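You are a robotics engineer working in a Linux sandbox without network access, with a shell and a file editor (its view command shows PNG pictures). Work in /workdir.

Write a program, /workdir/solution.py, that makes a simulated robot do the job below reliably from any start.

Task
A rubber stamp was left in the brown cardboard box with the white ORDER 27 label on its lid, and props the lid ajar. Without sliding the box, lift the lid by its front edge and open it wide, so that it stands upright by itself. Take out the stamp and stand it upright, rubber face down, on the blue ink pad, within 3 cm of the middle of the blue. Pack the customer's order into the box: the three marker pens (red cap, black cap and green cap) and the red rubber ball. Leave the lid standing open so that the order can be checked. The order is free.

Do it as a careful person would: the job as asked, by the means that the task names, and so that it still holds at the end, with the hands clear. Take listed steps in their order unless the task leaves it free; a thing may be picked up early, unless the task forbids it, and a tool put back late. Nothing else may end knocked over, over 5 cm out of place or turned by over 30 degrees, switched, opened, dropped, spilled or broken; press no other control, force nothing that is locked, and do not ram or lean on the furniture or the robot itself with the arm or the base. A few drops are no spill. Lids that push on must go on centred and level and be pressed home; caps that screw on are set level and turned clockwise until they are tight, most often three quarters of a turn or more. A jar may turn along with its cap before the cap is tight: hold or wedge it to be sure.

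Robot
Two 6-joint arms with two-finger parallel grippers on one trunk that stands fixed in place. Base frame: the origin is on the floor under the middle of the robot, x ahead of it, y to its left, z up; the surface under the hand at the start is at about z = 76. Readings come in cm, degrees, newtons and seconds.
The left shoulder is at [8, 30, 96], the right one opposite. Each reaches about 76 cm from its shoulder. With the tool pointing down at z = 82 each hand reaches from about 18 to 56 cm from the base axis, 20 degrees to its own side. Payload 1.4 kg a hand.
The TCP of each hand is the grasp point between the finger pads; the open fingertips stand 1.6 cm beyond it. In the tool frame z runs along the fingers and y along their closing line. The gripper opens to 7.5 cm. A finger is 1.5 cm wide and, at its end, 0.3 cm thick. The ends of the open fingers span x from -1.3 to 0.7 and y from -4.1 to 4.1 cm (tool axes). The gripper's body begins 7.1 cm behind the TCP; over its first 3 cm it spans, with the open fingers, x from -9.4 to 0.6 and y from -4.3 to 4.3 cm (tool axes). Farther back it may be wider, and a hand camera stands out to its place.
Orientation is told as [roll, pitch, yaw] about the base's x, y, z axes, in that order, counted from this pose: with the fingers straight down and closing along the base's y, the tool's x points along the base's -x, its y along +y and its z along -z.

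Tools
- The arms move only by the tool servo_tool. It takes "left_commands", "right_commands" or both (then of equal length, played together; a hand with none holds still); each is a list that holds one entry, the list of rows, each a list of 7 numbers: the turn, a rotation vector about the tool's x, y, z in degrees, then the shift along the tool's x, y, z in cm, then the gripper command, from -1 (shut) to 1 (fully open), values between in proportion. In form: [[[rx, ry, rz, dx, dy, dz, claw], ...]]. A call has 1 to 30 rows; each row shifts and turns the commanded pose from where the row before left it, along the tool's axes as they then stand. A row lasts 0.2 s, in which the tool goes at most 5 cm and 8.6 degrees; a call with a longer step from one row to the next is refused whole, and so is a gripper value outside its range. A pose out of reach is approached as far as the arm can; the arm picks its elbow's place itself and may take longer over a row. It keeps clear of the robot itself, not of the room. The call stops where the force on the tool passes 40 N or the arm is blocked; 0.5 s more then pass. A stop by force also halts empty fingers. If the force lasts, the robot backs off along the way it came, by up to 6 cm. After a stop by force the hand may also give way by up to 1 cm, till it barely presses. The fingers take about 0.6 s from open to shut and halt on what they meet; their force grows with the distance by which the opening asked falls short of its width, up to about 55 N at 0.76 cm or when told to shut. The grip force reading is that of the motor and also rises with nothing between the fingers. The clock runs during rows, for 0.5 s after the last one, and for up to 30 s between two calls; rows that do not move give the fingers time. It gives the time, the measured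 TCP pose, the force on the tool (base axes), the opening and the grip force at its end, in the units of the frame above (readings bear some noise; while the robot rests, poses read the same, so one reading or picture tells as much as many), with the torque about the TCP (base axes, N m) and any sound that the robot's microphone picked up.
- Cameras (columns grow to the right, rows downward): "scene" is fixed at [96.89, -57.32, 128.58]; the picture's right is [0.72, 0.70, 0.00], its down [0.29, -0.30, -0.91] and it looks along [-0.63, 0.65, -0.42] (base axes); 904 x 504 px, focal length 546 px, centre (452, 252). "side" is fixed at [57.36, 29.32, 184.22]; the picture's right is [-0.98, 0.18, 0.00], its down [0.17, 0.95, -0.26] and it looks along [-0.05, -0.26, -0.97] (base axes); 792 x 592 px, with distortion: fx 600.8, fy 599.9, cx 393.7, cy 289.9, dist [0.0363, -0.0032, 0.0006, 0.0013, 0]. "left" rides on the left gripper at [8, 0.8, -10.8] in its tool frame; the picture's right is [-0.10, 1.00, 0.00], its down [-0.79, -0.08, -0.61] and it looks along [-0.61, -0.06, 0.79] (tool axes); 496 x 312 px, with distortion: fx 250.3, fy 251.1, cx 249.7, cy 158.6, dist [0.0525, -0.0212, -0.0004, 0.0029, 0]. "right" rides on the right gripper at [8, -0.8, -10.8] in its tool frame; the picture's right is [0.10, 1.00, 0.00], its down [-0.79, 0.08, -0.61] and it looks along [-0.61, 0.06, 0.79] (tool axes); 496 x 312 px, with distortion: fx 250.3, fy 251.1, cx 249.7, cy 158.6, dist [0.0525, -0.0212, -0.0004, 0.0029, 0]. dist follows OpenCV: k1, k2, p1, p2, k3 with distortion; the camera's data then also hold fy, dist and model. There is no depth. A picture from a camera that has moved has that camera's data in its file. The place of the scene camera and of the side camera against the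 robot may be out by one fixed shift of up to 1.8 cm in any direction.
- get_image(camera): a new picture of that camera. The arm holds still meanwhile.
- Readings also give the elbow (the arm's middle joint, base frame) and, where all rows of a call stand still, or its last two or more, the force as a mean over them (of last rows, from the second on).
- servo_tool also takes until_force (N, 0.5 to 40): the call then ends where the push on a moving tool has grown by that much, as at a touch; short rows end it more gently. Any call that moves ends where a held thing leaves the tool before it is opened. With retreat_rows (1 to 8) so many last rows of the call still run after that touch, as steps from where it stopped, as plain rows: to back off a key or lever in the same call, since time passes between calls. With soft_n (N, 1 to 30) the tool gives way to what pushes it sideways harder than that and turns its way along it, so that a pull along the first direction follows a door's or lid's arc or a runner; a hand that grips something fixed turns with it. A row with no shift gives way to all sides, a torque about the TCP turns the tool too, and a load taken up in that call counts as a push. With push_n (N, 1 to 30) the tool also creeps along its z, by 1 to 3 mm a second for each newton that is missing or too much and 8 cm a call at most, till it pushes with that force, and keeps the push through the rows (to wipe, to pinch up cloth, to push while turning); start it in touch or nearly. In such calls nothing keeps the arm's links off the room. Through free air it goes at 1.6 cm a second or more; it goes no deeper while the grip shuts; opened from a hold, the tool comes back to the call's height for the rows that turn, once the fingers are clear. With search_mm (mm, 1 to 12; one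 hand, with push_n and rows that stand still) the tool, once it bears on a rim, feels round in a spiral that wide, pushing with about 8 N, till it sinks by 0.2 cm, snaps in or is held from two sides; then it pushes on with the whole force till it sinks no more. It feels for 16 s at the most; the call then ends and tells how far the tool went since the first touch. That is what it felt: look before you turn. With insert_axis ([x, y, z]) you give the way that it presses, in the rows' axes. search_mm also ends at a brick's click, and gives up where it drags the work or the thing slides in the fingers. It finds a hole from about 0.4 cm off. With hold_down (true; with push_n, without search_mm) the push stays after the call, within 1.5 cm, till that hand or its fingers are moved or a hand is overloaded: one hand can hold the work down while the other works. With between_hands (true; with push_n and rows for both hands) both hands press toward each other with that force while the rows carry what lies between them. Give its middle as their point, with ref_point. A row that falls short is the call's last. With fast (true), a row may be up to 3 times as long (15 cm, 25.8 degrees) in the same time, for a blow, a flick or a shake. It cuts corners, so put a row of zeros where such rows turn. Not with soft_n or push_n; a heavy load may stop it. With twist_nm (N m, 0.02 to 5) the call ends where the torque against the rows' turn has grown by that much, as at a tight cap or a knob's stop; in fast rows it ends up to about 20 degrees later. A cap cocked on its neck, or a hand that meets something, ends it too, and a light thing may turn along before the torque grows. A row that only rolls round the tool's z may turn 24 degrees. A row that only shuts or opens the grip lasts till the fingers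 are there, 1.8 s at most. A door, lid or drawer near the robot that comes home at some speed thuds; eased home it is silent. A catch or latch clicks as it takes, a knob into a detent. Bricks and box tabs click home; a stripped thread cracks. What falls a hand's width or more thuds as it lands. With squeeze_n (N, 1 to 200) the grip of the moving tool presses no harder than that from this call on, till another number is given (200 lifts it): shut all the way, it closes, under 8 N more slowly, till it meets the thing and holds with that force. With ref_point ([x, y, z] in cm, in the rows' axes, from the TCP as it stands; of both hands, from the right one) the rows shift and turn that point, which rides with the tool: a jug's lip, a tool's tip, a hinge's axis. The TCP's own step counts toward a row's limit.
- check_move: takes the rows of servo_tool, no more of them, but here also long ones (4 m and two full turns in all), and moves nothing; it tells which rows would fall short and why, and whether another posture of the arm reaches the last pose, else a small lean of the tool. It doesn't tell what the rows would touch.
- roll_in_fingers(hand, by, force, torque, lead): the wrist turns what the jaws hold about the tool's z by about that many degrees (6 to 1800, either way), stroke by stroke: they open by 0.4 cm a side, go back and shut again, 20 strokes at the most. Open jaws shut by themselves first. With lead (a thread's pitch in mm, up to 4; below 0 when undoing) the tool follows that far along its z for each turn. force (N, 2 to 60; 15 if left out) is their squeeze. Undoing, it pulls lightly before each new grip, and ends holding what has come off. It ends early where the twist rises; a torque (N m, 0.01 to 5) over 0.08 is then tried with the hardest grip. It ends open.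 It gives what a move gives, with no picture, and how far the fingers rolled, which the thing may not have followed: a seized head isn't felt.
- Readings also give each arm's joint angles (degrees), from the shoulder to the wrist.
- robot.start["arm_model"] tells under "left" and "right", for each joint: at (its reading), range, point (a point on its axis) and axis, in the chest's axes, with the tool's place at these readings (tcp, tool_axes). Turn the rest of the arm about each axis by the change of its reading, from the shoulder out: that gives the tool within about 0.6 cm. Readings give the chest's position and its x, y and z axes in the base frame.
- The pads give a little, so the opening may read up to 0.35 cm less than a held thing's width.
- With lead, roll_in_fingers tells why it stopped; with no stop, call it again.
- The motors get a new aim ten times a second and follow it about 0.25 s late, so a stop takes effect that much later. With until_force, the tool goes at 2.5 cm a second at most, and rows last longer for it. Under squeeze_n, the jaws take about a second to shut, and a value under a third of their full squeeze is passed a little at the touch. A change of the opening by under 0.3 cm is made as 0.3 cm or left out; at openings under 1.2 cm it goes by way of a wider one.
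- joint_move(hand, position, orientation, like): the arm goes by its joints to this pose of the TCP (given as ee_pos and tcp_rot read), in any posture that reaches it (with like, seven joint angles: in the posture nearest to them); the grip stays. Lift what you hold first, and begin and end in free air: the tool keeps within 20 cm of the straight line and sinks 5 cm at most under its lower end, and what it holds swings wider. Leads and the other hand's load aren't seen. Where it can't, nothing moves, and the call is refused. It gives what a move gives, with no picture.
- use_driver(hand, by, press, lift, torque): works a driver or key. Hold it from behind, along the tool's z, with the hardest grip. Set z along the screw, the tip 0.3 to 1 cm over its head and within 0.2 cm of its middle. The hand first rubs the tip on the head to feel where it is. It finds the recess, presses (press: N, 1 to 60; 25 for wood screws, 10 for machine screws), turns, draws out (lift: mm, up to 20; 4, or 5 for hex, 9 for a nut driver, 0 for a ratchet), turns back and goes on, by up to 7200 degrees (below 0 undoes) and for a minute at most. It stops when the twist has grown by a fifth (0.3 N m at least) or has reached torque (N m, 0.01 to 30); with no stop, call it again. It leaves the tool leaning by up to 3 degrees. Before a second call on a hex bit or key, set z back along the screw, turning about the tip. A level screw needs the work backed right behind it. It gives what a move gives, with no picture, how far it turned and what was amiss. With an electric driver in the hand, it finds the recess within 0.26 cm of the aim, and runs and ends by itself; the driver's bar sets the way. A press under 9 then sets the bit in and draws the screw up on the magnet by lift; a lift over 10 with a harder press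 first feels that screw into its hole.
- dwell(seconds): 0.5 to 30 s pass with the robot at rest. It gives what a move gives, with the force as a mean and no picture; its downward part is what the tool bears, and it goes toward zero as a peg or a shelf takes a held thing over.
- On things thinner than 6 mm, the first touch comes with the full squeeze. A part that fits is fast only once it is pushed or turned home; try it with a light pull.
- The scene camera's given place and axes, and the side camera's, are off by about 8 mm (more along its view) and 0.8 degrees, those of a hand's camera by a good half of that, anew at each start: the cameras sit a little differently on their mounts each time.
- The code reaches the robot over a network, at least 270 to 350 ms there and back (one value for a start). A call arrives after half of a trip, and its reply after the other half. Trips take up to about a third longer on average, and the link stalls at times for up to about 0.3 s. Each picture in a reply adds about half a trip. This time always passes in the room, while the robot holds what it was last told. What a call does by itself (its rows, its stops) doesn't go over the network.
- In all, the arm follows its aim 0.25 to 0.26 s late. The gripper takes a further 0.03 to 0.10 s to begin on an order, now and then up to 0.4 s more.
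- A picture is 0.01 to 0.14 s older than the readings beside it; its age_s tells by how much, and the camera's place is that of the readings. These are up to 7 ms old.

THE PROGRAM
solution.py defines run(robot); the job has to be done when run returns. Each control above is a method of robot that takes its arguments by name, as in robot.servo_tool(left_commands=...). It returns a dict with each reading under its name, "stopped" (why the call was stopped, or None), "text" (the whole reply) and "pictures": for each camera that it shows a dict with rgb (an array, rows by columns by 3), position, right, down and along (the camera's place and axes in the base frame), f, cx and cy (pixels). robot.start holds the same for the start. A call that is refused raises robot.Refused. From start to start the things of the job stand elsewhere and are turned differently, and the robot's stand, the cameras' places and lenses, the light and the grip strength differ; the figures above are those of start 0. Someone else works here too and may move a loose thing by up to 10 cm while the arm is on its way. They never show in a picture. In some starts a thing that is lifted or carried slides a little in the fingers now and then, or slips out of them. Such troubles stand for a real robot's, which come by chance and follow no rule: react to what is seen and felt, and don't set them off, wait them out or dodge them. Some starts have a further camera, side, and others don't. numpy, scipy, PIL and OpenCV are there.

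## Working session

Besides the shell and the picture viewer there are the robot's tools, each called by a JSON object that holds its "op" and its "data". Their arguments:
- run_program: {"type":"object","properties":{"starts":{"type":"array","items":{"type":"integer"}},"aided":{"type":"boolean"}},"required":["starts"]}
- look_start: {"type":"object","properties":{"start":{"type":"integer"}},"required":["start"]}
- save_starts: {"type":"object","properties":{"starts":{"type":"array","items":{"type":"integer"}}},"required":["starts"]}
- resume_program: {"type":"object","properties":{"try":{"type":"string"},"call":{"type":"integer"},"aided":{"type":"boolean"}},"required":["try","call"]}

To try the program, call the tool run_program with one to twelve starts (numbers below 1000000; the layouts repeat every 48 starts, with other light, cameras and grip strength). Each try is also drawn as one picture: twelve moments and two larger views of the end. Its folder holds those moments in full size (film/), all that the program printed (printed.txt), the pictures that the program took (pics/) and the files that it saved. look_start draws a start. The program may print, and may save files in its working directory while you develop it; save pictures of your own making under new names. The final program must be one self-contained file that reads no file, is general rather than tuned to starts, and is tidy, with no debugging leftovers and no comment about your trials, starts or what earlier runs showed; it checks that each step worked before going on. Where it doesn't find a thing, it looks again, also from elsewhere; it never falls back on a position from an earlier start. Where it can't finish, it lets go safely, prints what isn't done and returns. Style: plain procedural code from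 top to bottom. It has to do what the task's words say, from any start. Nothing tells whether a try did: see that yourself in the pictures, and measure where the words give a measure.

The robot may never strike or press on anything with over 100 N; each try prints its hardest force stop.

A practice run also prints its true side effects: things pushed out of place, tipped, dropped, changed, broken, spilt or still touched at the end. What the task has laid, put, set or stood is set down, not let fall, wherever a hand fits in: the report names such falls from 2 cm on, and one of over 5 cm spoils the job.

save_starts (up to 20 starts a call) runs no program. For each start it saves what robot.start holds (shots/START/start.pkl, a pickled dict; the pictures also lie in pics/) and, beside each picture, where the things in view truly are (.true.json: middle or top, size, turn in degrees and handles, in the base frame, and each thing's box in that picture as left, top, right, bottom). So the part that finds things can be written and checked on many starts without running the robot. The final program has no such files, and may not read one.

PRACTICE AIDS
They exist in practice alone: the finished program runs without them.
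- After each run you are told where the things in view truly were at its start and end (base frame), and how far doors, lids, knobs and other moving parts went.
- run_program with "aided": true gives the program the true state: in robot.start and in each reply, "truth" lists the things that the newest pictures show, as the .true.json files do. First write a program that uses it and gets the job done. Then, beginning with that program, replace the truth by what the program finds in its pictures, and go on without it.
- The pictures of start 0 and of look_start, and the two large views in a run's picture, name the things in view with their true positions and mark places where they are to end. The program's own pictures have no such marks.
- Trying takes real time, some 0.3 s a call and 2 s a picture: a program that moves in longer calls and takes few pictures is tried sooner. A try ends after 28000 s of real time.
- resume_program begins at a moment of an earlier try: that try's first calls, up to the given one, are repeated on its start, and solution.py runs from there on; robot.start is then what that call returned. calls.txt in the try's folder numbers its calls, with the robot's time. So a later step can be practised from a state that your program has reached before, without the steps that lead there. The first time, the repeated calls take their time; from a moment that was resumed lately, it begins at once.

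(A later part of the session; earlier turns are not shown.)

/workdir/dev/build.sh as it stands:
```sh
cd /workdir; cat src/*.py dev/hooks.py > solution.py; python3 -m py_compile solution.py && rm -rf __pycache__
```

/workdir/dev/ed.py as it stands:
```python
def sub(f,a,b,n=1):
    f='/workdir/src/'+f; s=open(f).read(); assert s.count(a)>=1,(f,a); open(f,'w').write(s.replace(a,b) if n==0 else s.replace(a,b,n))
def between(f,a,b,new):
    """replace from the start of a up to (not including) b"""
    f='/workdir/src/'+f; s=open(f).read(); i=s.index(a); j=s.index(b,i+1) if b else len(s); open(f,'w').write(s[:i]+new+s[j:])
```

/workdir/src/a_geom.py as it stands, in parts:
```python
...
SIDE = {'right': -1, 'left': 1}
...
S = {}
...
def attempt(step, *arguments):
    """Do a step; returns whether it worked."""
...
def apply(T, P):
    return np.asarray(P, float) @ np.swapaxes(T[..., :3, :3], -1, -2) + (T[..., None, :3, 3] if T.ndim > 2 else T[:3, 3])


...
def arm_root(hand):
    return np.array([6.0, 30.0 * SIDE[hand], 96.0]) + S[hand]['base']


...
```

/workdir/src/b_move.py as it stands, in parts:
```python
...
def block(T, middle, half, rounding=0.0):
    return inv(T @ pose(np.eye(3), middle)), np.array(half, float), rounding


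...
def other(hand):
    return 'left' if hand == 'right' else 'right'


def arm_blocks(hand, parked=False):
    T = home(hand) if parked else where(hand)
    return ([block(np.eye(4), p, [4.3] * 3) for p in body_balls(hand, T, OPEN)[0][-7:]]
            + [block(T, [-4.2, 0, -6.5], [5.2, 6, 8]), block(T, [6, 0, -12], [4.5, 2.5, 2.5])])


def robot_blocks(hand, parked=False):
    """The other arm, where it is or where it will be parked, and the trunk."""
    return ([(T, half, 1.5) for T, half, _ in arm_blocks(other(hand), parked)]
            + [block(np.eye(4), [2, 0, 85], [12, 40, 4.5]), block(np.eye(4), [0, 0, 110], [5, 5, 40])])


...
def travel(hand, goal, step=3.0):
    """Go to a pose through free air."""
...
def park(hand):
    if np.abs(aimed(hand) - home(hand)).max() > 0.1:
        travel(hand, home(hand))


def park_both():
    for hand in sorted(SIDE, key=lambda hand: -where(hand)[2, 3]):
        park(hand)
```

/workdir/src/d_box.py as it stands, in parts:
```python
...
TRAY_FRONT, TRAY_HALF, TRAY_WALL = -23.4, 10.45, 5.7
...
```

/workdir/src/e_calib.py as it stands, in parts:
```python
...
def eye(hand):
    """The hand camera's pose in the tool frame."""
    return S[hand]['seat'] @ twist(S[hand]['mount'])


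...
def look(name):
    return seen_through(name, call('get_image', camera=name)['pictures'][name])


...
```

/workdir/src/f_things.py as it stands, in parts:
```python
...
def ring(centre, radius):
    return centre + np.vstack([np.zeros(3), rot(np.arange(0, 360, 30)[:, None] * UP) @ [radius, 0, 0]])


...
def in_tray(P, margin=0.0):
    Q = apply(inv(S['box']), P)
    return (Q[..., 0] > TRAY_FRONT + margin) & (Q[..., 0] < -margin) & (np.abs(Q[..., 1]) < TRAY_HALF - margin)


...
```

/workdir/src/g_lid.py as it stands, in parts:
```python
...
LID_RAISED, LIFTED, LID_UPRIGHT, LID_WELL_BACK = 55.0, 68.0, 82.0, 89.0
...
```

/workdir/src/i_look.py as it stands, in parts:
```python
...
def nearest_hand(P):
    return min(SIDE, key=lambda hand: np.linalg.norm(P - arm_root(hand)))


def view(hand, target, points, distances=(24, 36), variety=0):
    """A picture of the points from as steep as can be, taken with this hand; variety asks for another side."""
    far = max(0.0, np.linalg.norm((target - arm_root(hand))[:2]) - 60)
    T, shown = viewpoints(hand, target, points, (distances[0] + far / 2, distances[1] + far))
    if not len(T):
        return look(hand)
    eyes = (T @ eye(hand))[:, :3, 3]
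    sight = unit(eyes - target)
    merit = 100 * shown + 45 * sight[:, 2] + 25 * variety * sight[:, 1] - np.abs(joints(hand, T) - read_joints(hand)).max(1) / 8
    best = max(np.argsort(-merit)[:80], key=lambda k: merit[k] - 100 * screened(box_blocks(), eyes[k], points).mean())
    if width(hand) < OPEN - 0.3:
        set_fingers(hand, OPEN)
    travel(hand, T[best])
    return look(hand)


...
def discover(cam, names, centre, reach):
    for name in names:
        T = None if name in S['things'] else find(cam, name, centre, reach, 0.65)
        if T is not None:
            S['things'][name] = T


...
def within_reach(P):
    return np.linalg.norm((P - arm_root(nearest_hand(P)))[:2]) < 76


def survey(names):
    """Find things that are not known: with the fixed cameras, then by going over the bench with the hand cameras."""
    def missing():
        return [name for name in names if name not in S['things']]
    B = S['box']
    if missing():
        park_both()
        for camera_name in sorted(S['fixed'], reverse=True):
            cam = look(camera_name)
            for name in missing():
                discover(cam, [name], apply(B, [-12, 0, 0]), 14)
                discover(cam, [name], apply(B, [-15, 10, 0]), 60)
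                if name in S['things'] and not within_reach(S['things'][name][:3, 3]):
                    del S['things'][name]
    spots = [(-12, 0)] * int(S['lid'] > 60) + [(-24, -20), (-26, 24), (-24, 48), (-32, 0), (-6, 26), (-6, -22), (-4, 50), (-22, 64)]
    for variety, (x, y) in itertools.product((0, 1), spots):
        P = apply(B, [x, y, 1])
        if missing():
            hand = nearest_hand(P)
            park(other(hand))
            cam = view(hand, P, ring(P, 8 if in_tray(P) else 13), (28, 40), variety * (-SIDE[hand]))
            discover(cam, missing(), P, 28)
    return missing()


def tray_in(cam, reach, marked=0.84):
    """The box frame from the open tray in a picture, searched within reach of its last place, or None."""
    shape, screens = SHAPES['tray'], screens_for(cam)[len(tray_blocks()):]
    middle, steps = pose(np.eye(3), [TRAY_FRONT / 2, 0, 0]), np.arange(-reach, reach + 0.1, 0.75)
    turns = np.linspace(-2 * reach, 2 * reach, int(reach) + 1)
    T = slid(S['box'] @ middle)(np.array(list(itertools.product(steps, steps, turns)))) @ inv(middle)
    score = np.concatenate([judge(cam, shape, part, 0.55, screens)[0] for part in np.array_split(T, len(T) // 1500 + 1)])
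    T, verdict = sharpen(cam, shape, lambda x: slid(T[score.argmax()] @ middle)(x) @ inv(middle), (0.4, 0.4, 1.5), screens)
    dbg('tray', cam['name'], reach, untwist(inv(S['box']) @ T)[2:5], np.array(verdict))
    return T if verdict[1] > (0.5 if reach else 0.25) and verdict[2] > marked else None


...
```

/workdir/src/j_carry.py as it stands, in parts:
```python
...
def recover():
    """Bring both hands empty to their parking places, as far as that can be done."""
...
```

```bash
cd /workdir && cat src/g_lid.py; cat dev/hooks.py; cat dev/sum.sh
```

```text
# ---------------------------------------------------------------- what is in the way

def tray_blocks():
    B, up = S['box'], TRAY_WALL / 2
    return [block(B, [TRAY_FRONT, 0, up], [0.15, TRAY_HALF, up])] + [
        block(B, [TRAY_FRONT / 2, k * TRAY_HALF, up], [-TRAY_FRONT / 2, 0.15, up]) for k in (-1, 1)]


def box_blocks():
    return tray_blocks() + [block(S['box'] @ hinge(S['lid']), [-12.2, 0, 3.2], [12.2, LID_SKIRT - 0.3, 3.0])]


def thing_blocks(name, T):
    """Packed things count as a little thinner, since a finger may brush them."""
    if name == 'stamp':
        return [block(T, [0, 0, 0], [0, 0, 0], 1.55), block(T, [0, 0, -2.5], [0, 0, 1.5], 1.0), block(T, [0, 0, -5.3], [3.1, 1.6, 0.9])]
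    if name == 'pad':
        return [block(T, [0, 0, -0.6], [5.5, 3.6, 0.75])]
    brush = S['brush'] * in_tray(T[:3, 3])
    return [block(T, [0, 0, 0], [0, 0, 0], 2.25 - brush) if name == 'ball' else block(T, [0, 0, 0], [5.9, 0, 0], 0.95 - brush)]


def scene_blocks(*without):
    """The box, the loose things, and walls round the part of the bench that is known to be free."""
    B = S['box']
    if B is None:
        return []
    y = np.array([(inv(B) @ T)[1, 3] for T in S['things'].values()])
    free = np.r_[apply(inv(B), S['free'])[:, 1], -21, 21]
    low, high = np.r_[free - 14, y - 9].min(), np.r_[free, y].max() + 18
    blocks = [block(B, [0, low - 20, 30], [33, 20, 30]), block(B, [0, high + 20, 30], [22, 20, 30]), block(B, [30, 0, 6], [20, 60, 6])]
    return blocks + box_blocks() + [b for name, T in S['things'].items() if name not in without for b in thing_blocks(name, T)]


def load_of(hand):
    """What the hand holds, as balls in the tool frame."""
    if S[hand]['holds'] is None:
        return None
    balls = SHAPES[S[hand]['holds']]['balls']
    return np.c_[apply(inv(S[hand]['grip']), balls[:, :3]), balls[:, 3]]


# ---------------------------------------------------------------- opening the lid
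# The open gripper lies on its side. Its lower finger lifts the front edge, then presses the inside of the lid
# back to the stop, from where the fold springs back to about upright.

LID_RAISED, LIFTED, LID_UPRIGHT, LID_WELL_BACK = 55.0, 68.0, 82.0, 89.0
LID_INSIDE = np.array([-20.3, 0.0, 6.4])


def finger_pose(B, heading, tilt, roll, point, depth):
    """Tool pose with the inner face of the lower finger at a point of the box frame, depth cm from its tip."""
    R = B[:3, :3] @ tool_axes(heading, tilt, roll)
    return pose(R, apply(B, point) - R @ [0.0, -np.sign(R[2, 1]) * OPEN / 2, 1.6 - depth])


def hook_pose(B, hook, angle, depth, drop=0.0):
    along, *axes = hook
    return finger_pose(B, *axes, apply(hinge(angle), LID_EDGE + [0, along, 0]) - drop * UP, depth)


def push_pose(B, hook, angle):
    along, *axes = hook
    return finger_pose(B, *axes, apply(hinge(angle), LID_INSIDE + [0, along, 0]), 0.0)


def hook_depth(angle):
    """The tray's wall leaves the fingertip little room until it is above it; after a miss it goes a little deeper."""
    return np.interp(angle, [14, 25, 68], [0.9, 1.6, 2.3]) + 0.15 * min(S['misses']['lid'], 3)


def lift_path(B, hook, first, last, step):
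    angles = np.linspace(first, last, int(np.ceil((last - first) / step)) + 1)
    return np.array([hook_pose(B, hook, a, hook_depth(a)) for a in angles])


def plan_hook(angle):
    """The hand, the way of hooking and the way of pushing that open the lid widest with room to spare."""
    B, plans, loose = S['box'], [], [b for name, T in S['things'].items() for b in thing_blocks(name, T)]
    for hand, along, roll in itertools.product(SIDE, (-7.5, -4, 0, 4, 7.5), (-90, 90)):
        hooks, pushes = [], []
        for heading, tilt in itertools.product((-20, -10, 0, 10, 20), (68, 72, 76)):
            hook = along, heading, tilt, roll
            path = np.concatenate([[hook_pose(B, hook, angle, -5, -0.5)], lift_path(B, hook, angle, LIFTED, 15)])
            room, clear = slack(hand, path).min(), clearance(hand, path[:2], OPEN, loose).min()
            if room > 2 and clear > 0.3:
                hooks.append((min(room, 10) / 4 + 2 * min(clear, 1.5) - abs(heading) / 8 - abs(tilt - 76) / 5, hook))
        for heading, tilt in itertools.product((-20, -10, 0, 10, 20), (76, 82, 88, 94)) if hooks else ():
            push, angles = (along, heading, tilt, roll), np.arange(76, LID_WIDE + 0.1)
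            reached = angles[slack(hand, np.array([push_pose(B, push, a) for a in angles])) > 2]
            if len(reached):
                pushes.append((reached.max() - abs(heading) / 30 - abs(tilt - 80) / 30, push, reached.max()))
        if pushes:
            plans.append((max(hooks)[0] + max(pushes)[0] - abs(along) / 6, hand, max(hooks)[1]) + max(pushes)[1:])
    if not plans:
        raise Trouble('the front edge of the lid is out of reach')
    return max(plans)[1:]


def lid_angle(cams, low=0, high=100):
    """The lid's angle that the pictures support best."""
    angles = np.arange(low, high, 0.5)
    T, evidence = np.array([S['box'] @ hinge(a) for a in angles]), 0
    for cam in cams:
        screens = tray_blocks() + [b for hand in SIDE if hand != cam['hand'] for b in arm_blocks(hand)]
        _, share, marked, colour = judge(cam, SHAPES['lid'], T, 0.4, screens)
        evidence = evidence + share * (marked - 0.5) + 0.3 * colour
    return angles[np.convolve(evidence, [1, 2, 1], 'same').argmax()]


def box_from_close(hand, angle):
    """The box as this hand's camera finds it from where the hand is now."""
    cam = look(hand)
    fit = fit_box(cam, S['box'], box_wire(angle, 0.4), 0.7, 1.2)
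    dbg('close', fit and (fit['count'], round(fit['share'], 2), untwist(inv(cam['T']) @ fit['T'])))
    if fit is None or fit['share'] < 0.62 or fit['count'] < 50:
        raise Trouble('the box is not where it was')
    return cam['T'] @ inv(fit['T']) @ S['box']


def hook_and_lift(hand, hook, angle):
    """Get the lower finger under the front edge and raise it; returns the box frame as seen from close."""
    B = S['box']
    travel(hand, hook_pose(B, hook, angle, -5, -0.5))
    for depth in (-1.4, hook_depth(angle)):
        if angle < 20:
            B = box_from_close(hand, angle)
        goal = hook_pose(B, hook, angle, depth, 0.6 if angle < 20 else 1.2)
        rebase(hand)
        must(glide(hand, goal, 0.5))
        settle(hand, goal, (0.15, 0.5, 0.3), 3)
    if angle < 14:
        must(follow(hand, lift_path(B, hook, angle - 1.5, 20, 1.0)))
        risen = lid_angle([look(hand)], 3, 26)
        dbg('risen', risen)
        if risen < 15:
            S['misses']['lid'] += 1
            glide(hand, hook_pose(B, hook, 20, -5))
            raise Trouble('the finger has missed the edge of the lid')
        angle = 22
    must(follow(hand, lift_path(B, hook, angle - 2, LIFTED, 2.0)))
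    return B


def swing_lid():
    hand, hook, push, widest = plan_hook(S['lid'])
    dbg('hook', hand, hook, push, widest)
    set_fingers(hand, OPEN)
    B = hook_and_lift(hand, hook, S['lid'])
    must(glide(hand, push_pose(B, push, LIFTED), 0.8))
    must(follow(hand, [push_pose(B, push, a) for a in np.linspace(LIFTED, widest, int(widest - LIFTED) // 2 + 2)]))
    wait(2)
    S['lid'] = widest - 12
    must(glide(hand, push_pose(B, push, max(widest - 16, LIFTED)), 0.5))
    must(glide(hand, shifted(aimed(hand), -13 * B[:3, 0])))
    return hand


def nudge_path(hand, along, heading, tilt):
    """Tool poses in which the shut fingertips come up to the edge of the raised lid and take it back, as far as they reach."""
    B, angles = S['box'], np.arange(LID_WIDE, min(S['lid'] - 7, 86), -2.0)[::-1]
    R = B[:3, :3] @ tool_axes(heading, tilt, 0)
    path = pose(R, [apply(B @ hinge(a), LID_EDGE + [0, along, 0]) - R @ [-0.7, 0, 1.5] for a in angles])
    path = np.concatenate([shifted(path[:1], -5 * B[:3, 0]), path])
    return path[np.minimum.accumulate(slack(hand, path)) > 0]


def nudge_lid():
    """Push a lid that has not stayed well back by its edge, which is nearer than its inside."""
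    def merit(way):
        path, (hand, along, heading, tilt) = nudge_path(*way), way
        return 6 * len(path) + slack(hand, path).min(initial=8) / 2 - abs(along) / 3 - abs(heading) / 10 - abs(tilt - 80) / 10
    way = max(itertools.product(SIDE, (-8.5, -4, 0, 4, 8.5), (-20, -10, 0, 10, 20), (80, 88, 96)), key=merit)
    hand, path = way[0], nudge_path(*way)
    if len(path) < 4:
        raise Trouble('the edge of the raised lid is out of reach')
    dbg('nudge', way, len(path), slack(hand, path).min())
    park(other(hand))
    set_fingers(hand, 0, squeeze_n=20)
    travel(hand, path[0])
    must(glide(hand, path[1], 0.8))
    settle(hand, path[1], 0.3, 2)
    must(follow(hand, path[2:]))
    wait(2)
    must(glide(hand, path[0], 0.8))
    return hand


def check_lid(hand):
    """Measure the lid's angle with the fixed cameras and a hand camera."""
    B = S['box']
    points = np.vstack([apply(B @ hinge(a), SHAPES['lid']['outline'][::4, :3]) for a in (S['lid'], 45)])
    S['lid'] = lid_angle([view(hand, apply(B, [-7, 0, 16]), points, (34, 48))] + [look(name) for name in S['fixed']])
    dbg('lid', S['lid'])


def leave_lid(hand):
    """Draw a hand that is within the lid's swing straight back out of it."""
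    wait(1)
    x, y, z = (inv(S['box']) @ where(hand))[:3, 3]
    if abs(y) < LID_SKIRT + 3 and np.hypot(x, z) < 29:
        rebase(hand)
        glide(hand, shifted(where(hand), -min(x + np.sqrt(29 ** 2 - z ** 2), 20) * S['box'][:3, 0]), 0.8)


def open_lid():
    nudges = 0
    for _ in range(7):
        step = swing_lid if S['lid'] < LID_RAISED else nudge_lid
        nudges += step is nudge_lid
        if not attempt(lambda: check_lid(step())):
            for hand in SIDE:
                attempt(leave_lid, hand)
            recover()
            relocate_box()
        if S['lid'] >= (LID_WELL_BACK if nudges < 2 else LID_UPRIGHT):
            return
    if S['lid'] < 75:
        raise Trouble('the lid does not stay open')




# ---- development only
import pickle as _pk, traceback as _tb, time as _tm
_LOG = []; _OUT = []; _CAMS = []
np.set_printoptions(suppress=True, precision=2, linewidth=200)
def dbg(*a):
    _OUT.append('[%d %.0fs] ' % (len(_LOG), S['reply']['time']) + ' '.join(str(round(x, 2) if isinstance(x, float) else x) for x in a).replace('np.float64', '').replace('np.int64', '').replace('array', '').replace(',  ', ' ').replace(', ', ' '))
class _Rec:
    def __init__(s, r): s.r = r; s.start = r.start; s.Refused = r.Refused
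    def __getattr__(s, n):
        def call(**k):
            out = getattr(s.r, n)(**k)
            _LOG.append((n, k, dict(out)))
            if out.get('stopped'): dbg('STOPPED', out['stopped'])
            for l in out['text'].split('\n'):
                if 'sound' in l.lower() or 'heard' in l.lower(): dbg('SOUND', l)
            return out
        return call
def _state():
    o = {k: v for k, v in S.items() if k not in ('robot', 'views', 'reply')}
    for h in SIDE: o[h] = {k: v for k, v in S[h].items() if k not in ('pictures', 'lens')}
    return _pk.dumps(o)
_look = look
def look(name):
    cam = _look(name); _CAMS.append((len(_LOG), _state())); return cam
_run = run
def run(robot):
    t = _tm.process_time()
    try: _run(_Rec(robot))
    except Exception:
        _OUT.append(_tb.format_exc()); print(_tb.format_exc()[-600:])
    _OUT.append('cpu %.0f' % (_tm.process_time() - t))
    open('out.txt', 'w').write('\n'.join(_OUT) + '\n')
    _pk.dump((dict(robot.start), _LOG), open('log.pkl', 'wb'))
    _pk.dump(dict(_CAMS), open('states.pkl', 'wb'))
# sum.sh run... : short log
for r in "$@"; do for d in /workdir/runs/$r*; do echo "== $d"; grep -v ' find \| view \| tray \(left\|right\) 0\| miss 0\.[012]\| closed \| close \| down \| grip .*\[0\. 0\. 0\.\]' $d/out.txt | sed 's/  */ /g; s/[()]//g' | cut -c1-${W:-130} | head -${N:-70}; done; done
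```

```bash
cd /workdir && python3 - <<'E'
exec(open('/workdir/dev/ed.py').read())
sub('b_move.py','''    """The other arm, where it is or where it will be parked, and the trunk."""
    return ([(T, half, 1.5) for T, half, _ in arm_blocks(other(hand), parked)]
            + [block(np.eye(4), [2, 0, 85], [12, 40, 4.5]), block(np.eye(4), [0, 0, 110], [5, 5, 40])])''',
'''    """The other arm, where it is or where it will be parked, the trunk and this arm's own shoulder."""
    return ([(T, half, 1.5) for T, half, _ in arm_blocks(other(hand), parked)]
            + [block(np.eye(4), [2, 0, 85], [12, 40, 4.5]), block(np.eye(4), [0, 0, 110], [5, 5, 40]),
               block(np.eye(4), arm_root(hand), [3, 3, 8], 1.5)])''')
sub('i_look.py','''    travel(hand, T[best])
    return look(hand)
''','''    if not attempt(travel, hand, T[best]):
        recover()
    return look(hand)
''')
between('i_look.py','def survey(names):','def tray_in(','''def survey(names):
    """Find things that are not known: in the open tray, then with the fixed cameras, then by going over the bench."""
    def missing():
        return [name for name in names if name not in S['things']]

    def scan(x, y, radius, reach, variety):
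        P = apply(S['box'], [x, y, 1])
        if missing() and (S['lid'] > LID_RAISED or not in_tray(P)):
            hand = nearest_hand(P)
            park(other(hand))
            discover(view(hand, P, ring(P, radius), (28, 40), -SIDE[hand] * variety), missing(), P, reach)
    for variety in (0, 1):
        scan(TRAY_FRONT / 2, 0, 9, 13, variety)
        for camera_name in sorted(S['fixed'], reverse=True) if missing() else ():
            park_both()
            cam = look(camera_name)
            for name in missing():
                discover(cam, [name], apply(S['box'], [-15, 10, 0]), 60)
                if name in S['things'] and not within_reach(S['things'][name][:3, 3]):
                    del S['things'][name]
        for x, y in ((-24, -20), (-26, 24), (-24, 48), (-32, 0), (-6, 26), (-6, -22), (-4, 50), (-22, 64)):
            scan(x, y, 13, 28, variety)
    return missing()


''')
E
sed -n '/^def survey/,/^def tray_in/p' src/i_look.py; cat dev/t18.py | head -50
```

```text
def survey(names):
    """Find things that are not known: in the open tray, then with the fixed cameras, then by going over the bench."""
    def missing():
        return [name for name in names if name not in S['things']]

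    def scan(x, y, radius, reach, variety):
        P = apply(S['box'], [x, y, 1])
        if missing() and (S['lid'] > LID_RAISED or not in_tray(P)):
            hand = nearest_hand(P)
            park(other(hand))
            discover(view(hand, P, ring(P, radius), (28, 40), -SIDE[hand] * variety), missing(), P, reach)
    for variety in (0, 1):
        scan(TRAY_FRONT / 2, 0, 9, 13, variety)
        for camera_name in sorted(S['fixed'], reverse=True) if missing() else ():
            park_both()
            cam = look(camera_name)
            for name in missing():
                discover(cam, [name], apply(S['box'], [-15, 10, 0]), 60)
                if name in S['things'] and not within_reach(S['things'][name][:3, 3]):
                    del S['things'][name]
        for x, y in ((-24, -20), (-26, 24), (-24, 48), (-32, 0), (-6, 26), (-6, -22), (-4, 50), (-22, 64)):
            scan(x, y, 13, 28, variety)
    return missing()


def tray_in(cam, reach, marked=0.84):
# t18.py dx starts : plan the whole job with everything dx farther
exec(open('/workdir/dev/t_plan.py').read().split("if __name__")[0])
dx=float(sys.argv[1])
for s in [int(a) for a in sys.argv[2:]]:
    setup(s); B=S['box']=shifted(S['box'],[dx,0,0]); S['things']={n:shifted(T,[dx,0,0]) for n,T in S['things'].items()}; S['bench']=[T[:3,3] for T in S['things'].values()]
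    t0=time.time(); o=f'{s} {B[:2,3].round()} '
    S['lid']=92; S['things']['stamp']=B@level(-12.6,0,-90,6.3)
    for name in ('stamp',)+ORDER:
        o+=name[:3]+' '
        for k in range(3):
            try: p=plan_move(name)
            except Trouble as e: o+=f'FAIL'; S['things'].pop(name); break
            S['things'][name]=p['target']; Q=inv(B)@p['target']
            o+=f"{p['hand'][0]}{p['cost']:.0f}"+(f"({Q[0,3]:.0f},{Q[1,3]:.0f},{(yaw_of(Q)+90)%180-90:.0f})" if p['goal']=='tray' else '')
            if p['goal']!='bench': break
        o+='; '
    print(o,'%.0fs'%(time.time()-t0),flush=True)
```

```bash
cd /workdir && sh dev/build.sh && python3 -c "
import ast;ast.parse(open('solution.py').read())"
```

```text
(no output)
```

{"op": "run_program", "data": {"starts": [172,220,132,133,134,136,137,138,139,140,142,143], "aided": true}}

```text
start 172: the program ran to its end; ended at 502 s after 197 calls; force stops 0; side effects: none; picture: runs/021_start172/film.png
truly, at the start (base frame, cm): box lid middle [42.6, -49.7, 82.3], turned to 7.7 degrees (shut 0.0, open 98.0); ink pad top [64.2, -7.8, 77.4], turned 17.0 degrees; marker pen middle [45.3, -21.2, 76.9], turned -45.0 degrees; marker pen middle [53.7, -26.9, 76.9], turned -160.0 degrees; marker pen middle [18.4, -53.7, 76.9], turned -45.0 degrees; rubber ball middle [44.6, -12.1, 78.2], turned 77.0 degrees; order box middle [42.4, -49.5, 78.9], turned -45.0 degrees; box lid middle [-5.3, -78.7, 93.6], turned to -0.0 degrees (shut 0.0, open 98.0); box lid middle [-5.9, -79.4, 87.2], turned to -0.0 degrees (shut 0.0, open 98.0); box lid middle [-5.2, -79.1, 80.8], turned to -0.0 degrees (shut 0.0, open 98.0); takeaway box middle [-6.1, -79.2, 85.3], turned 133.0 degrees; takeaway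 box middle [-6.1, -79.2, 98.2], turned 131.0 degrees; box lid middle [-5.9, -79.5, 100.1], turned to -0.0 degrees (shut 0.0, open 98.0); takeaway box middle [-6.6, -79.4, 104.6], turned 132.0 degrees; takeaway box middle [-5.1, -77.5, 111.1], turned 131.0 degrees; box lid middle [-6.3, -79.7, 106.5], turned to -0.0 degrees (shut 0.0, open 98.0)
truly, at the end (base frame, cm): box lid middle [54.9, -62.1, 87.6], turned to 96.5 degrees (shut 0.0, open 98.0); rubber stamp middle [63.6, -8.3, 81.3], turned -137.0 degrees; ink pad top [64.2, -7.8, 77.4], turned 17.0 degrees; marker pen middle [40.4, -49.3, 77.1], turned -46.0 degrees; order box tray top [42.5, -49.5, 76.2], turned -45.0 degrees; marker pen middle [38.8, -52.3, 77.1], turned 134.0 degrees; marker pen middle [45.6, -49.4, 77.1], turned -49.0 degrees; rubber ball middle [46.8, -44.3, 78.4], turned -66.0 degrees; order box middle [42.4, -49.5, 78.9], turned -45.0 degrees; lid right corner tab middle [60.2, -36.4, 76.3], turned to 0.0 degrees (shut 85.0, open 0.0); lid right corner tab middle [60.1, -35.6, 76.1], turned to 0.0 degrees (shut 85.0, open 0.0); lid right flap middle [69.8, -26.8, 76.3], turned to 0.0 degrees (shut 73.0, open 0.0); lid right flap middle [69.8, -26.1, 76.1], turned to 0.0 degrees (shut 73.0, open 0.0)
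truly, parts that move: box lid turns from 0 (shut) to 98 (open) degrees: 7.7 at the start, 7.7 to 7.7 on the way, 7.7 at the end; box lid turns from 0 (shut) to 98 (open) degrees: -0 at the start, -0 to -0 on the way, -0 at the end; box lid turns from 0 (shut) to 98 (open) degrees: -0 at the start, -0 to -0 on the way, -0 at the end; box lid turns from 0 (shut) to 98 (open) degrees: -0 at the start, -0 to -0 on the way, -0 at the end; box lid turns from 0 (shut) to 98 (open) degrees: -0 at the start, -0 to -0 on the way, -0 at the end; box lid turns from 0 (shut) to 98 (open) degrees: -0 at the start, -0 to -0 on the way, -0 at the end; box lid turns from 0 (shut) to 98 (open) degrees: 7.7 at the start, 7.7 to 97.2 on the way, 96.5 at the end; lid right corner tab turns from 85 (shut) to 0 (open) degrees: 0 at the start, 0 to 0 on the way, 0 at the end
The lid stands open, the stamp is on the pad and the order is packed.

start 220: the program ran to its end; ended at 496 s after 199 calls; force stops 0; side effects: none; picture: runs/021_start220/film.png
truly, at the start (base frame, cm): box lid middle [42.6, -49.7, 82.3], turned to 7.7 degrees (shut 0.0, open 98.0); ink pad top [64.2, -7.8, 77.4], turned 17.0 degrees; marker pen middle [45.3, -21.2, 76.9], turned -45.0 degrees; marker pen middle [53.7, -26.9, 76.9], turned -160.0 degrees; marker pen middle [18.4, -53.7, 76.9], turned -45.0 degrees; rubber ball middle [44.6, -12.1, 78.2], turned 77.0 degrees; order box middle [42.4, -49.5, 78.9], turned -45.0 degrees; takeaway box middle [-5.6, -78.5, 91.8], turned 132.0 degrees; box lid middle [-5.3, -78.7, 93.6], turned to -0.0 degrees (shut 0.0, open 98.0); box lid middle [-5.9, -79.4, 87.2], turned to -0.0 degrees (shut 0.0, open 98.0); box lid middle [-5.2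, -79.1, 80.8], turned to -0.0 degrees (shut 0.0, open 98.0); takeaway box middle [-6.1, -79.2, 85.3], turned 133.0 degrees; takeaway box middle [-6.1, -79.2, 98.2], turned 131.0 degrees; box lid middle [-5.9, -79.5, 100.1], turned to -0.0 degrees (shut 0.0, open 98.0); takeaway box middle [-6.6, -79.4, 104.6], turned 132.0 degrees; takeaway box middle [-5.1, -77.5, 111.1], turned 131.0 degrees
truly, at the end (base frame, cm): box lid middle [54.7, -61.7, 87.7], turned to 95.0 degrees (shut 0.0, open 98.0); rubber stamp middle [64.1, -7.9, 81.3], turned -155.0 degrees; ink pad top [64.2, -7.8, 77.4], turned 17.0 degrees; marker pen middle [37.8, -51.2, 77.2], turned -49.0 degrees; order box tray top [42.4, -49.5, 76.2], turned -45.0 degrees; marker pen middle [45.6, -49.0, 77.1], turned 133.0 degrees; marker pen middle [41.0, -50.2, 77.1], turned -45.0 degrees; rubber ball middle [45.1, -43.1, 78.4], turned 36.0 degrees; order box middle [42.4, -49.4, 78.9], turned -45.0 degrees; lid right corner tab middle [60.2, -36.4, 76.3], turned to 0.0 degrees (shut 85.0, open 0.0); lid right corner tab middle [60.1, -35.6, 76.1], turned to 0.0 degrees (shut 85.0, open 0.0); lid right flap middle [69.8, -26.8, 76.3], turned to 0.0 degrees (shut 73.0, open 0.0); lid right flap middle [69.8, -26.1, 76.1], turned to 0.0 degrees (shut 73.0, open 0.0)
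truly, parts that move: box lid turns from 0 (shut) to 98 (open) degrees: 7.7 at the start, 7.7 to 7.7 on the way, 7.7 at the end; box lid turns from 0 (shut) to 98 (open) degrees: -0 at the start, -0 to -0 on the way, -0 at the end; box lid turns from 0 (shut) to 98 (open) degrees: -0 at the start, -0 to -0 on the way, -0 at the end; box lid turns from 0 (shut) to 98 (open) degrees: -0 at the start, -0 to -0 on the way, -0 at the end; box lid turns from 0 (shut) to 98 (open) degrees: -0 at the start, -0 to -0 on the way, -0 at the end; box lid turns from 0 (shut) to 98 (open) degrees: 7.7 at the start, 7.7 to 96.6 on the way, 95 at the end; lid right corner tab turns from 85 (shut) to 0 (open) degrees: 0 at the start, 0 to 0 on the way, 0 at the end; lid right flap turns from 73 (shut) to 0 (open) degrees: 0 at the start, 0 to 0 on the way, 0 at the end
The lid stands open, the stamp is on the pad and the order is packed.

start 132: the program ran to its end; ended at 545 s after 216 calls; force stops 0; side effects: none; picture: runs/021_start132/film.png
truly, at the start (base frame, cm): box lid middle [55.3, -5.0, 82.3], turned to 7.7 degrees (shut 0.0, open 98.0); ink pad top [45.8, 42.2, 77.4], turned 166.0 degrees; marker pen middle [37.0, 17.0, 76.9], turned 0.0 degrees; marker pen middle [47.0, 19.0, 76.9], turned -115.0 degrees; marker pen middle [41.0, -25.0, 76.9], turned 0.0 degrees; rubber ball middle [33.1, 33.2, 78.2], turned -163.0 degrees; ink pad middle [44.9, 38.7, 76.8], turned 166.0 degrees; lid right flap middle [57.8, 30.9, 76.1], turned to 0.0 degrees (shut 73.0, open 0.0); lid right flap middle [58.3, 30.4, 76.3], turned to 0.0 degrees (shut 73.0, open 0.0); lid right corner tab middle [57.7, 17.3, 76.1], turned to 0.0 degrees (shut 85.0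, open 0.0); lid right corner tab middle [58.3, 16.8, 76.3], turned to 0.0 degrees (shut 85.0, open 0.0); lid right back tab middle [58.4, 45.2, 76.3], turned to 0.0 degrees (shut 88.0, open 0.0); lid right back tab middle [58.1, 45.7, 76.1], turned to 0.0 degrees (shut 88.0, open 0.0); box lid middle [41.9, -59.4, 93.6], turned to -0.0 degrees (shut 0.0, open 98.0); box lid middle [42.0, -60.3, 87.2], turned to -0.0 degrees (shut 0.0, open 98.0); box lid middle [42.2, -59.6, 80.8], turned to -0.0 degrees (shut 0.0, open 98.0)
truly, at the end (base frame, cm): box lid middle [72.7, -5.0, 87.5], turned to 96.9 degrees (shut 0.0, open 98.0); rubber stamp middle [46.0, 42.0, 81.3], turned -14.0 degrees; ink pad top [45.8, 42.2, 77.4], turned 166.0 degrees; marker pen middle [51.9, -6.5, 77.1], turned 2.0 degrees; order box tray top [55.0, -5.0, 76.2], turned 0.0 degrees; marker pen middle [53.1, -9.9, 77.2], turned -180.0 degrees; marker pen middle [52.9, -2.9, 77.1], turned 3.0 degrees; rubber ball middle [50.9, 1.3, 78.4], turned 163.0 degrees; ink pad middle [44.9, 38.7, 76.8], turned 166.0 degrees; box lid middle [41.9, -59.4, 93.6], turned to -0.0 degrees (shut 0.0, open 98.0); box lid middle [42.1, -60.3, 100.1], turned to -0.0 degrees (shut 0.0, open 98.0); takeaway box middle [41.5, -60.8, 104.6], turned 177.0 degrees; box lid middle [42.0, -60.3, 87.2], turned to -0.0 degrees (shut 0.0, open 98.0); box lid middle [41.8, -60.8, 106.5], turned to -0.0 degrees (shut 0.0, open 98.0); box lid middle [42.2, -59.6, 80.8], turned to -0.0 degrees (shut 0.0, open 98.0); lid right back tab middle [58.1, 45.7, 76.1], turned to 0.0 degrees (shut 88.0, open 0.0)
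truly, parts that move: box lid turns from 0 (shut) to 98 (open) degrees: 7.7 at the start, 7.7 to 7.7 on the way, 7.7 at the end; lid right flap turns from 73 (shut) to 0 (open) degrees: 0 at the start, 0 to 0 on the way, 0 at the end; lid right flap turns from 73 (shut) to 0 (open) degrees: 0 at the start, 0 to 0 on the way, 0 at the end; lid right corner tab turns from 85 (shut) to 0 (open) degrees: 0 at the start, 0 to 0 on the way, 0 at the end; lid right corner tab turns from 85 (shut) to 0 (open) degrees: 0 at the start, 0 to 0 on the way, 0 at the end; lid right back tab turns from 88 (shut) to 0 (open) degrees: 0 at the start, 0 to 0 on the way, 0 at the end; lid right back tab turns from 88 (shut) to 0 (open) degrees: 0 at the start, 0 to 0 on the way, 0 at the end; box lid turns from 0 (shut) to 98 (open) degrees: -0 at the start, -0 to -0 on the way, -0 at the end
The lid stands open, the stamp is on the pad and the order is packed.

start 133: the program ran to its end; ended at 571 s after 219 calls; force stops 0; side effects: none; picture: runs/021_start133/film.png
truly, at the start (base frame, cm): box lid middle [60.3, -5.0, 82.3], turned to 7.7 degrees (shut 0.0, open 98.0); ink pad top [54.3, 41.1, 77.4], turned 0.0 degrees; marker pen middle [42.0, 17.0, 76.9], turned 0.0 degrees; marker pen middle [52.0, 19.0, 76.9], turned -115.0 degrees; marker pen middle [46.0, -25.0, 76.9], turned 0.0 degrees; rubber ball middle [35.1, 36.1, 78.2], turned -39.0 degrees; ink pad middle [54.3, 44.7, 76.8], turned 0.0 degrees; lid right flap middle [62.8, 30.9, 76.1], turned to 0.0 degrees (shut 73.0, open 0.0); lid right flap middle [63.3, 30.4, 76.3], turned to 0.0 degrees (shut 73.0, open 0.0); lid right corner tab middle [62.7, 17.3, 76.1], turned to 0.0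 degrees (shut 85.0, open 0.0); lid right corner tab middle [63.3, 16.8, 76.3], turned to 0.0 degrees (shut 85.0, open 0.0); box lid middle [46.9, -59.4, 93.6], turned to -0.0 degrees (shut 0.0, open 98.0); lid right back tab middle [63.4, 45.2, 76.3], turned to 0.0 degrees (shut 88.0, open 0.0); lid right back tab middle [63.1, 45.7, 76.1], turned to 0.0 degrees (shut 88.0, open 0.0); box lid middle [47.0, -60.3, 87.2], turned to -0.0 degrees (shut 0.0, open 98.0); box lid middle [47.2, -59.6, 80.8], turned to -0.0 degrees (shut 0.0, open 98.0)
truly, at the end (base frame, cm): box lid middle [77.6, -5.0, 87.6], turned to 96.1 degrees (shut 0.0, open 98.0); rubber stamp middle [54.3, 41.2, 81.3], turned -15.0 degrees; ink pad top [54.3, 41.1, 77.4], turned 0.0 degrees; marker pen middle [57.3, -9.7, 77.1], turned 1.0 degrees; order box tray top [60.0, -5.0, 76.2], turned 0.0 degrees; marker pen middle [58.2, -5.6, 77.1], turned 176.0 degrees; marker pen middle [57.3, -2.7, 77.1], turned -2.0 degrees; rubber ball middle [56.9, 1.9, 78.4], turned -44.0 degrees; box lid middle [46.9, -59.4, 93.6], turned to -0.0 degrees (shut 0.0, open 98.0); box lid middle [47.1, -60.3, 100.1], turned to -0.0 degrees (shut 0.0, open 98.0); takeaway box middle [46.6, -59.4, 91.8], turned 177.0 degrees; takeaway box middle [46.7, -60.3, 98.2], turned 176.0 degrees; takeaway box middle [46.3, -58.4, 111.1], turned 176.0 degrees; ink pad middle [54.3, 44.7, 76.8], turned 0.0 degrees; box lid middle [46.8, -60.8, 106.5], turned to -0.0 degrees (shut 0.0, open 98.0); box lid middle [47.0, -60.3, 87.2], turned to -0.0 degrees (shut 0.0, open 98.0)
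truly, parts that move: box lid turns from 0 (shut) to 98 (open) degrees: 7.7 at the start, 7.7 to 96.4 on the way, 96.1 at the end; lid right flap turns from 73 (shut) to 0 (open) degrees: 0 at the start, 0 to 0 on the way, 0 at the end; lid right flap turns from 73 (shut) to 0 (open) degrees: 0 at the start, 0 to 0 on the way, 0 at the end; lid right corner tab turns from 85 (shut) to 0 (open) degrees: 0 at the start, 0 to 0 on the way, 0 at the end; lid right corner tab turns from 85 (shut) to 0 (open) degrees: 0 at the start, 0 to 0 on the way, 0 at the end; box lid turns from 0 (shut) to 98 (open) degrees: -0 at the start, -0 to -0 on the way, -0 at the end; lid right back tab turns from 88 (shut) to 0 (open) degrees: 0 at the start, 0 to 0 on the way, 0 at the end; lid right back tab turns from 88 (shut) to 0 (open) degrees: 0 at the start, 0 to 0 on the way, 0 at the end
The lid stands open, the stamp is on the pad and the order is packed.

start 134: the program ran to its end; ended at 552 s after 208 calls; force stops 0; side effects: none; picture: runs/021_start134/film.png
truly, at the start (base frame, cm): box lid middle [55.3, -10.0, 82.3], turned to 7.7 degrees (shut 0.0, open 98.0); ink pad top [45.0, 36.1, 77.4], turned 59.0 degrees; marker pen middle [37.0, 12.0, 76.9], turned 0.0 degrees; marker pen middle [47.0, 14.0, 76.9], turned -115.0 degrees; marker pen middle [41.0, -30.0, 76.9], turned 0.0 degrees; rubber ball middle [31.8, 23.2, 78.2], turned 114.0 degrees; ink pad middle [41.9, 38.0, 76.8], turned 59.0 degrees; lid right flap middle [57.8, 25.9, 76.1], turned to 0.0 degrees (shut 73.0, open 0.0); lid right flap middle [58.3, 25.4, 76.3], turned to 0.0 degrees (shut 73.0, open 0.0); lid right back tab middle [58.4, 40.2, 76.3], turned to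 0.0 degrees (shut 88.0, open 0.0); order box middle [54.9, -10.0, 78.9], turned 0.0 degrees; lid right corner tab middle [57.7, 12.3, 76.1], turned to 0.0 degrees (shut 85.0, open 0.0); lid right corner tab middle [58.3, 11.8, 76.3], turned to 0.0 degrees (shut 85.0, open 0.0); tray right flap middle [59.0, 56.0, 76.3], turned to -0.0 degrees (shut 90.0, open 0.0); box lid middle [41.9, -64.4, 93.6], turned to -0.0 degrees (shut 0.0, open 98.0); tray right flap middle [58.8, 56.5, 76.1], turned to 0.0 degrees (shut 90.0, open 0.0)
truly, at the end (base frame, cm): box lid middle [72.0, -10.0, 87.9], turned to 93.2 degrees (shut 0.0, open 98.0); rubber stamp middle [45.2, 36.3, 81.3], turned 53.0 degrees; ink pad top [45.0, 36.1, 77.4], turned 59.0 degrees; marker pen middle [52.5, -11.3, 77.1], turned 1.0 degrees; order box tray top [55.0, -10.0, 76.2], turned 0.0 degrees; marker pen middle [52.5, -14.9, 77.1], turned -174.0 degrees; marker pen middle [53.0, -8.5, 77.1], turned 4.0 degrees; rubber ball middle [51.1, -4.0, 78.4], turned 84.0 degrees; ink pad middle [41.9, 38.0, 76.8], turned 59.0 degrees; box lid middle [41.9, -64.4, 93.6], turned to -0.0 degrees (shut 0.0, open 98.0); box lid middle [42.1, -65.3, 100.1], turned to -0.0 degrees (shut 0.0, open 98.0); box lid middle [42.0, -65.3, 87.2], turned to -0.0 degrees (shut 0.0, open 98.0); box lid middle [41.6, -63.4, 112.9], turned to -0.0 degrees (shut 0.0, open 98.0); takeaway box middle [41.7, -65.3, 85.3], turned 178.0 degrees; box lid middle [42.2, -64.6, 80.8], turned to -0.0 degrees (shut 0.0, open 98.0); order box middle [55.0, -10.0, 78.9], turned 0.0 degrees
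truly, parts that move: box lid turns from 0 (shut) to 98 (open) degrees: 7.7 at the start, 7.7 to 7.7 on the way, 7.7 at the end; lid right flap turns from 73 (shut) to 0 (open) degrees: 0 at the start, 0 to 0 on the way, 0 at the end; lid right flap turns from 73 (shut) to 0 (open) degrees: 0 at the start, 0 to 0 on the way, 0 at the end; lid right back tab turns from 88 (shut) to 0 (open) degrees: 0 at the start, 0 to 0 on the way, 0 at the end; lid right corner tab turns from 85 (shut) to 0 (open) degrees: 0 at the start, 0 to 0 on the way, 0 at the end; lid right corner tab turns from 85 (shut) to 0 (open) degrees: 0 at the start, 0 to 0 on the way, 0 at the end; tray right flap turns from 90 (shut) to 0 (open) degrees: -0 at the start, -0 to -0 on the way, -0 at the end; box lid turns from 0 (shut) to 98 (open) degrees: -0 at the start, -0 to -0 on the way, -0 at the end
The lid stands open, the stamp is on the pad and the order is packed.

start 136: the program ran to its end; ended at 579 s after 229 calls; force stops 0; side effects: none; picture: runs/021_start136/film.png
truly, at the start (base frame, cm): box lid middle [60.3, -10.0, 82.3], turned to 7.7 degrees (shut 0.0, open 98.0); ink pad top [48.3, 37.4, 77.4], turned -173.0 degrees; marker pen middle [42.0, 12.0, 76.9], turned 0.0 degrees; marker pen middle [52.0, 14.0, 76.9], turned -115.0 degrees; marker pen middle [46.0, -30.0, 76.9], turned 0.0 degrees; rubber ball middle [42.2, 21.4, 78.2], turned -72.0 degrees; ink pad middle [48.7, 33.8, 76.8], turned -173.0 degrees; lid right flap middle [62.8, 25.9, 76.1], turned to 0.0 degrees (shut 73.0, open 0.0); lid right flap middle [63.3, 25.4, 76.3], turned to 0.0 degrees (shut 73.0, open 0.0); lid right back tab middle [63.1, 40.7, 76.1], turned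 to 0.0 degrees (shut 88.0, open 0.0); lid right back tab middle [63.4, 40.2, 76.3], turned to 0.0 degrees (shut 88.0, open 0.0); order box middle [59.9, -10.0, 78.9], turned 0.0 degrees; lid right corner tab middle [62.7, 12.3, 76.1], turned to 0.0 degrees (shut 85.0, open 0.0); lid right corner tab middle [63.3, 11.8, 76.3], turned to 0.0 degrees (shut 85.0, open 0.0); box lid middle [46.9, -64.4, 93.6], turned to -0.0 degrees (shut 0.0, open 98.0); box lid middle [47.0, -65.3, 87.2], turned to -0.0 degrees (shut 0.0, open 98.0)
truly, at the end (base frame, cm): box lid middle [76.7, -10.0, 88.0], turned to 91.6 degrees (shut 0.0, open 98.0); rubber stamp middle [48.5, 37.8, 81.3], turned 4.0 degrees; ink pad top [48.3, 37.4, 77.4], turned -173.0 degrees; marker pen middle [56.8, -15.0, 77.1], turned 2.0 degrees; order box tray top [60.1, -10.0, 76.2], turned 0.0 degrees; marker pen middle [57.0, -11.6, 77.1], turned 180.0 degrees; marker pen middle [59.3, -8.4, 77.1], turned 3.0 degrees; rubber ball middle [55.4, -4.2, 78.4], turned -62.0 degrees; ink pad middle [48.7, 33.8, 76.8], turned -173.0 degrees; box lid middle [46.9, -64.4, 93.6], turned to -0.0 degrees (shut 0.0, open 98.0); box lid middle [47.1, -65.3, 100.1], turned to -0.0 degrees (shut 0.0, open 98.0); takeaway box middle [46.6, -64.4, 91.8], turned 177.0 degrees; takeaway box middle [46.7, -65.3, 98.2], turned 176.0 degrees; takeaway box middle [46.3, -63.4, 111.1], turned 176.0 degrees; box lid middle [47.0, -65.3, 87.2], turned to -0.0 degrees (shut 0.0, open 98.0); order box middle [60.0, -10.0, 78.9], turned 0.0 degrees
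truly, parts that move: box lid turns from 0 (shut) to 98 (open) degrees: 7.7 at the start, 7.7 to 7.7 on the way, 7.7 at the end; lid right flap turns from 73 (shut) to 0 (open) degrees: 0 at the start, 0 to 0 on the way, 0 at the end; lid right flap turns from 73 (shut) to 0 (open) degrees: 0 at the start, 0 to 0 on the way, 0 at the end; lid right back tab turns from 88 (shut) to 0 (open) degrees: 0 at the start, 0 to 0 on the way, 0 at the end; lid right back tab turns from 88 (shut) to 0 (open) degrees: 0 at the start, 0 to 0 on the way, 0 at the end; lid right corner tab turns from 85 (shut) to 0 (open) degrees: 0 at the start, 0 to 0 on the way, 0 at the end; lid right corner tab turns from 85 (shut) to 0 (open) degrees: 0 at the start, 0 to 0 on the way, 0 at the end; box lid turns from 0 (shut) to 98 (open) degrees: -0 at the start, -0 to -0 on the way, -0 at the end
The lid stands open, the stamp is on the pad and the order is packed.

start 137: the program ran to its end; ended at 547 s after 210 calls; force stops 0; side effects: none; picture: runs/021_start137/film.png
truly, at the start (base frame, cm): box lid middle [55.3, -10.0, 82.3], turned to 7.7 degrees (shut 0.0, open 98.0); ink pad top [50.4, 44.7, 77.4], turned 152.0 degrees; marker pen middle [37.0, 12.0, 76.9], turned 0.0 degrees; marker pen middle [47.0, 14.0, 76.9], turned -115.0 degrees; marker pen middle [41.0, -30.0, 76.9], turned 0.0 degrees; rubber ball middle [37.9, 23.5, 78.2], turned 63.0 degrees; ink pad middle [48.7, 41.5, 76.8], turned 152.0 degrees; lid right flap middle [57.8, 25.9, 76.1], turned to 0.0 degrees (shut 73.0, open 0.0); lid right flap middle [58.3, 25.4, 76.3], turned to 0.0 degrees (shut 73.0, open 0.0); lid right back tab middle [58.4, 40.2, 76.3], turned to 0.0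 degrees (shut 88.0, open 0.0); lid right back tab middle [58.1, 40.7, 76.1], turned to 0.0 degrees (shut 88.0, open 0.0); order box middle [54.9, -10.0, 78.9], turned 0.0 degrees; lid right corner tab middle [57.7, 12.3, 76.1], turned to 0.0 degrees (shut 85.0, open 0.0); lid right corner tab middle [58.3, 11.8, 76.3], turned to 0.0 degrees (shut 85.0, open 0.0); tray right flap middle [59.0, 56.0, 76.3], turned to -0.0 degrees (shut 90.0, open 0.0); tray right flap middle [58.8, 56.5, 76.1], turned to 0.0 degrees (shut 90.0, open 0.0)
truly, at the end (base frame, cm): box lid middle [72.0, -10.0, 87.9], turned to 93.2 degrees (shut 0.0, open 98.0); rubber stamp middle [50.4, 44.5, 81.3], turned -26.0 degrees; ink pad top [50.4, 44.7, 77.4], turned 152.0 degrees; marker pen middle [51.8, -11.2, 77.1], turned 0.0 degrees; order box tray top [55.0, -10.0, 76.2], turned 0.0 degrees; marker pen middle [54.0, -14.5, 77.1], turned -179.0 degrees; marker pen middle [51.7, -8.1, 77.1], turned -4.0 degrees; rubber ball middle [54.7, -4.1, 78.4], turned 66.0 degrees; ink pad middle [48.7, 41.5, 76.8], turned 152.0 degrees; box lid middle [41.9, -64.4, 93.6], turned to -0.0 degrees (shut 0.0, open 98.0); box lid middle [42.1, -65.3, 100.1], turned to -0.0 degrees (shut 0.0, open 98.0); box lid middle [42.0, -65.3, 87.2], turned to -0.0 degrees (shut 0.0, open 98.0); takeaway box middle [41.5, -65.8, 104.6], turned 177.0 degrees; box lid middle [41.6, -63.4, 112.9], turned to -0.0 degrees (shut 0.0, open 98.0); box lid middle [41.8, -65.8, 106.5], turned to -0.0 degrees (shut 0.0, open 98.0); order box middle [55.0, -10.0, 78.9], turned 0.0 degrees
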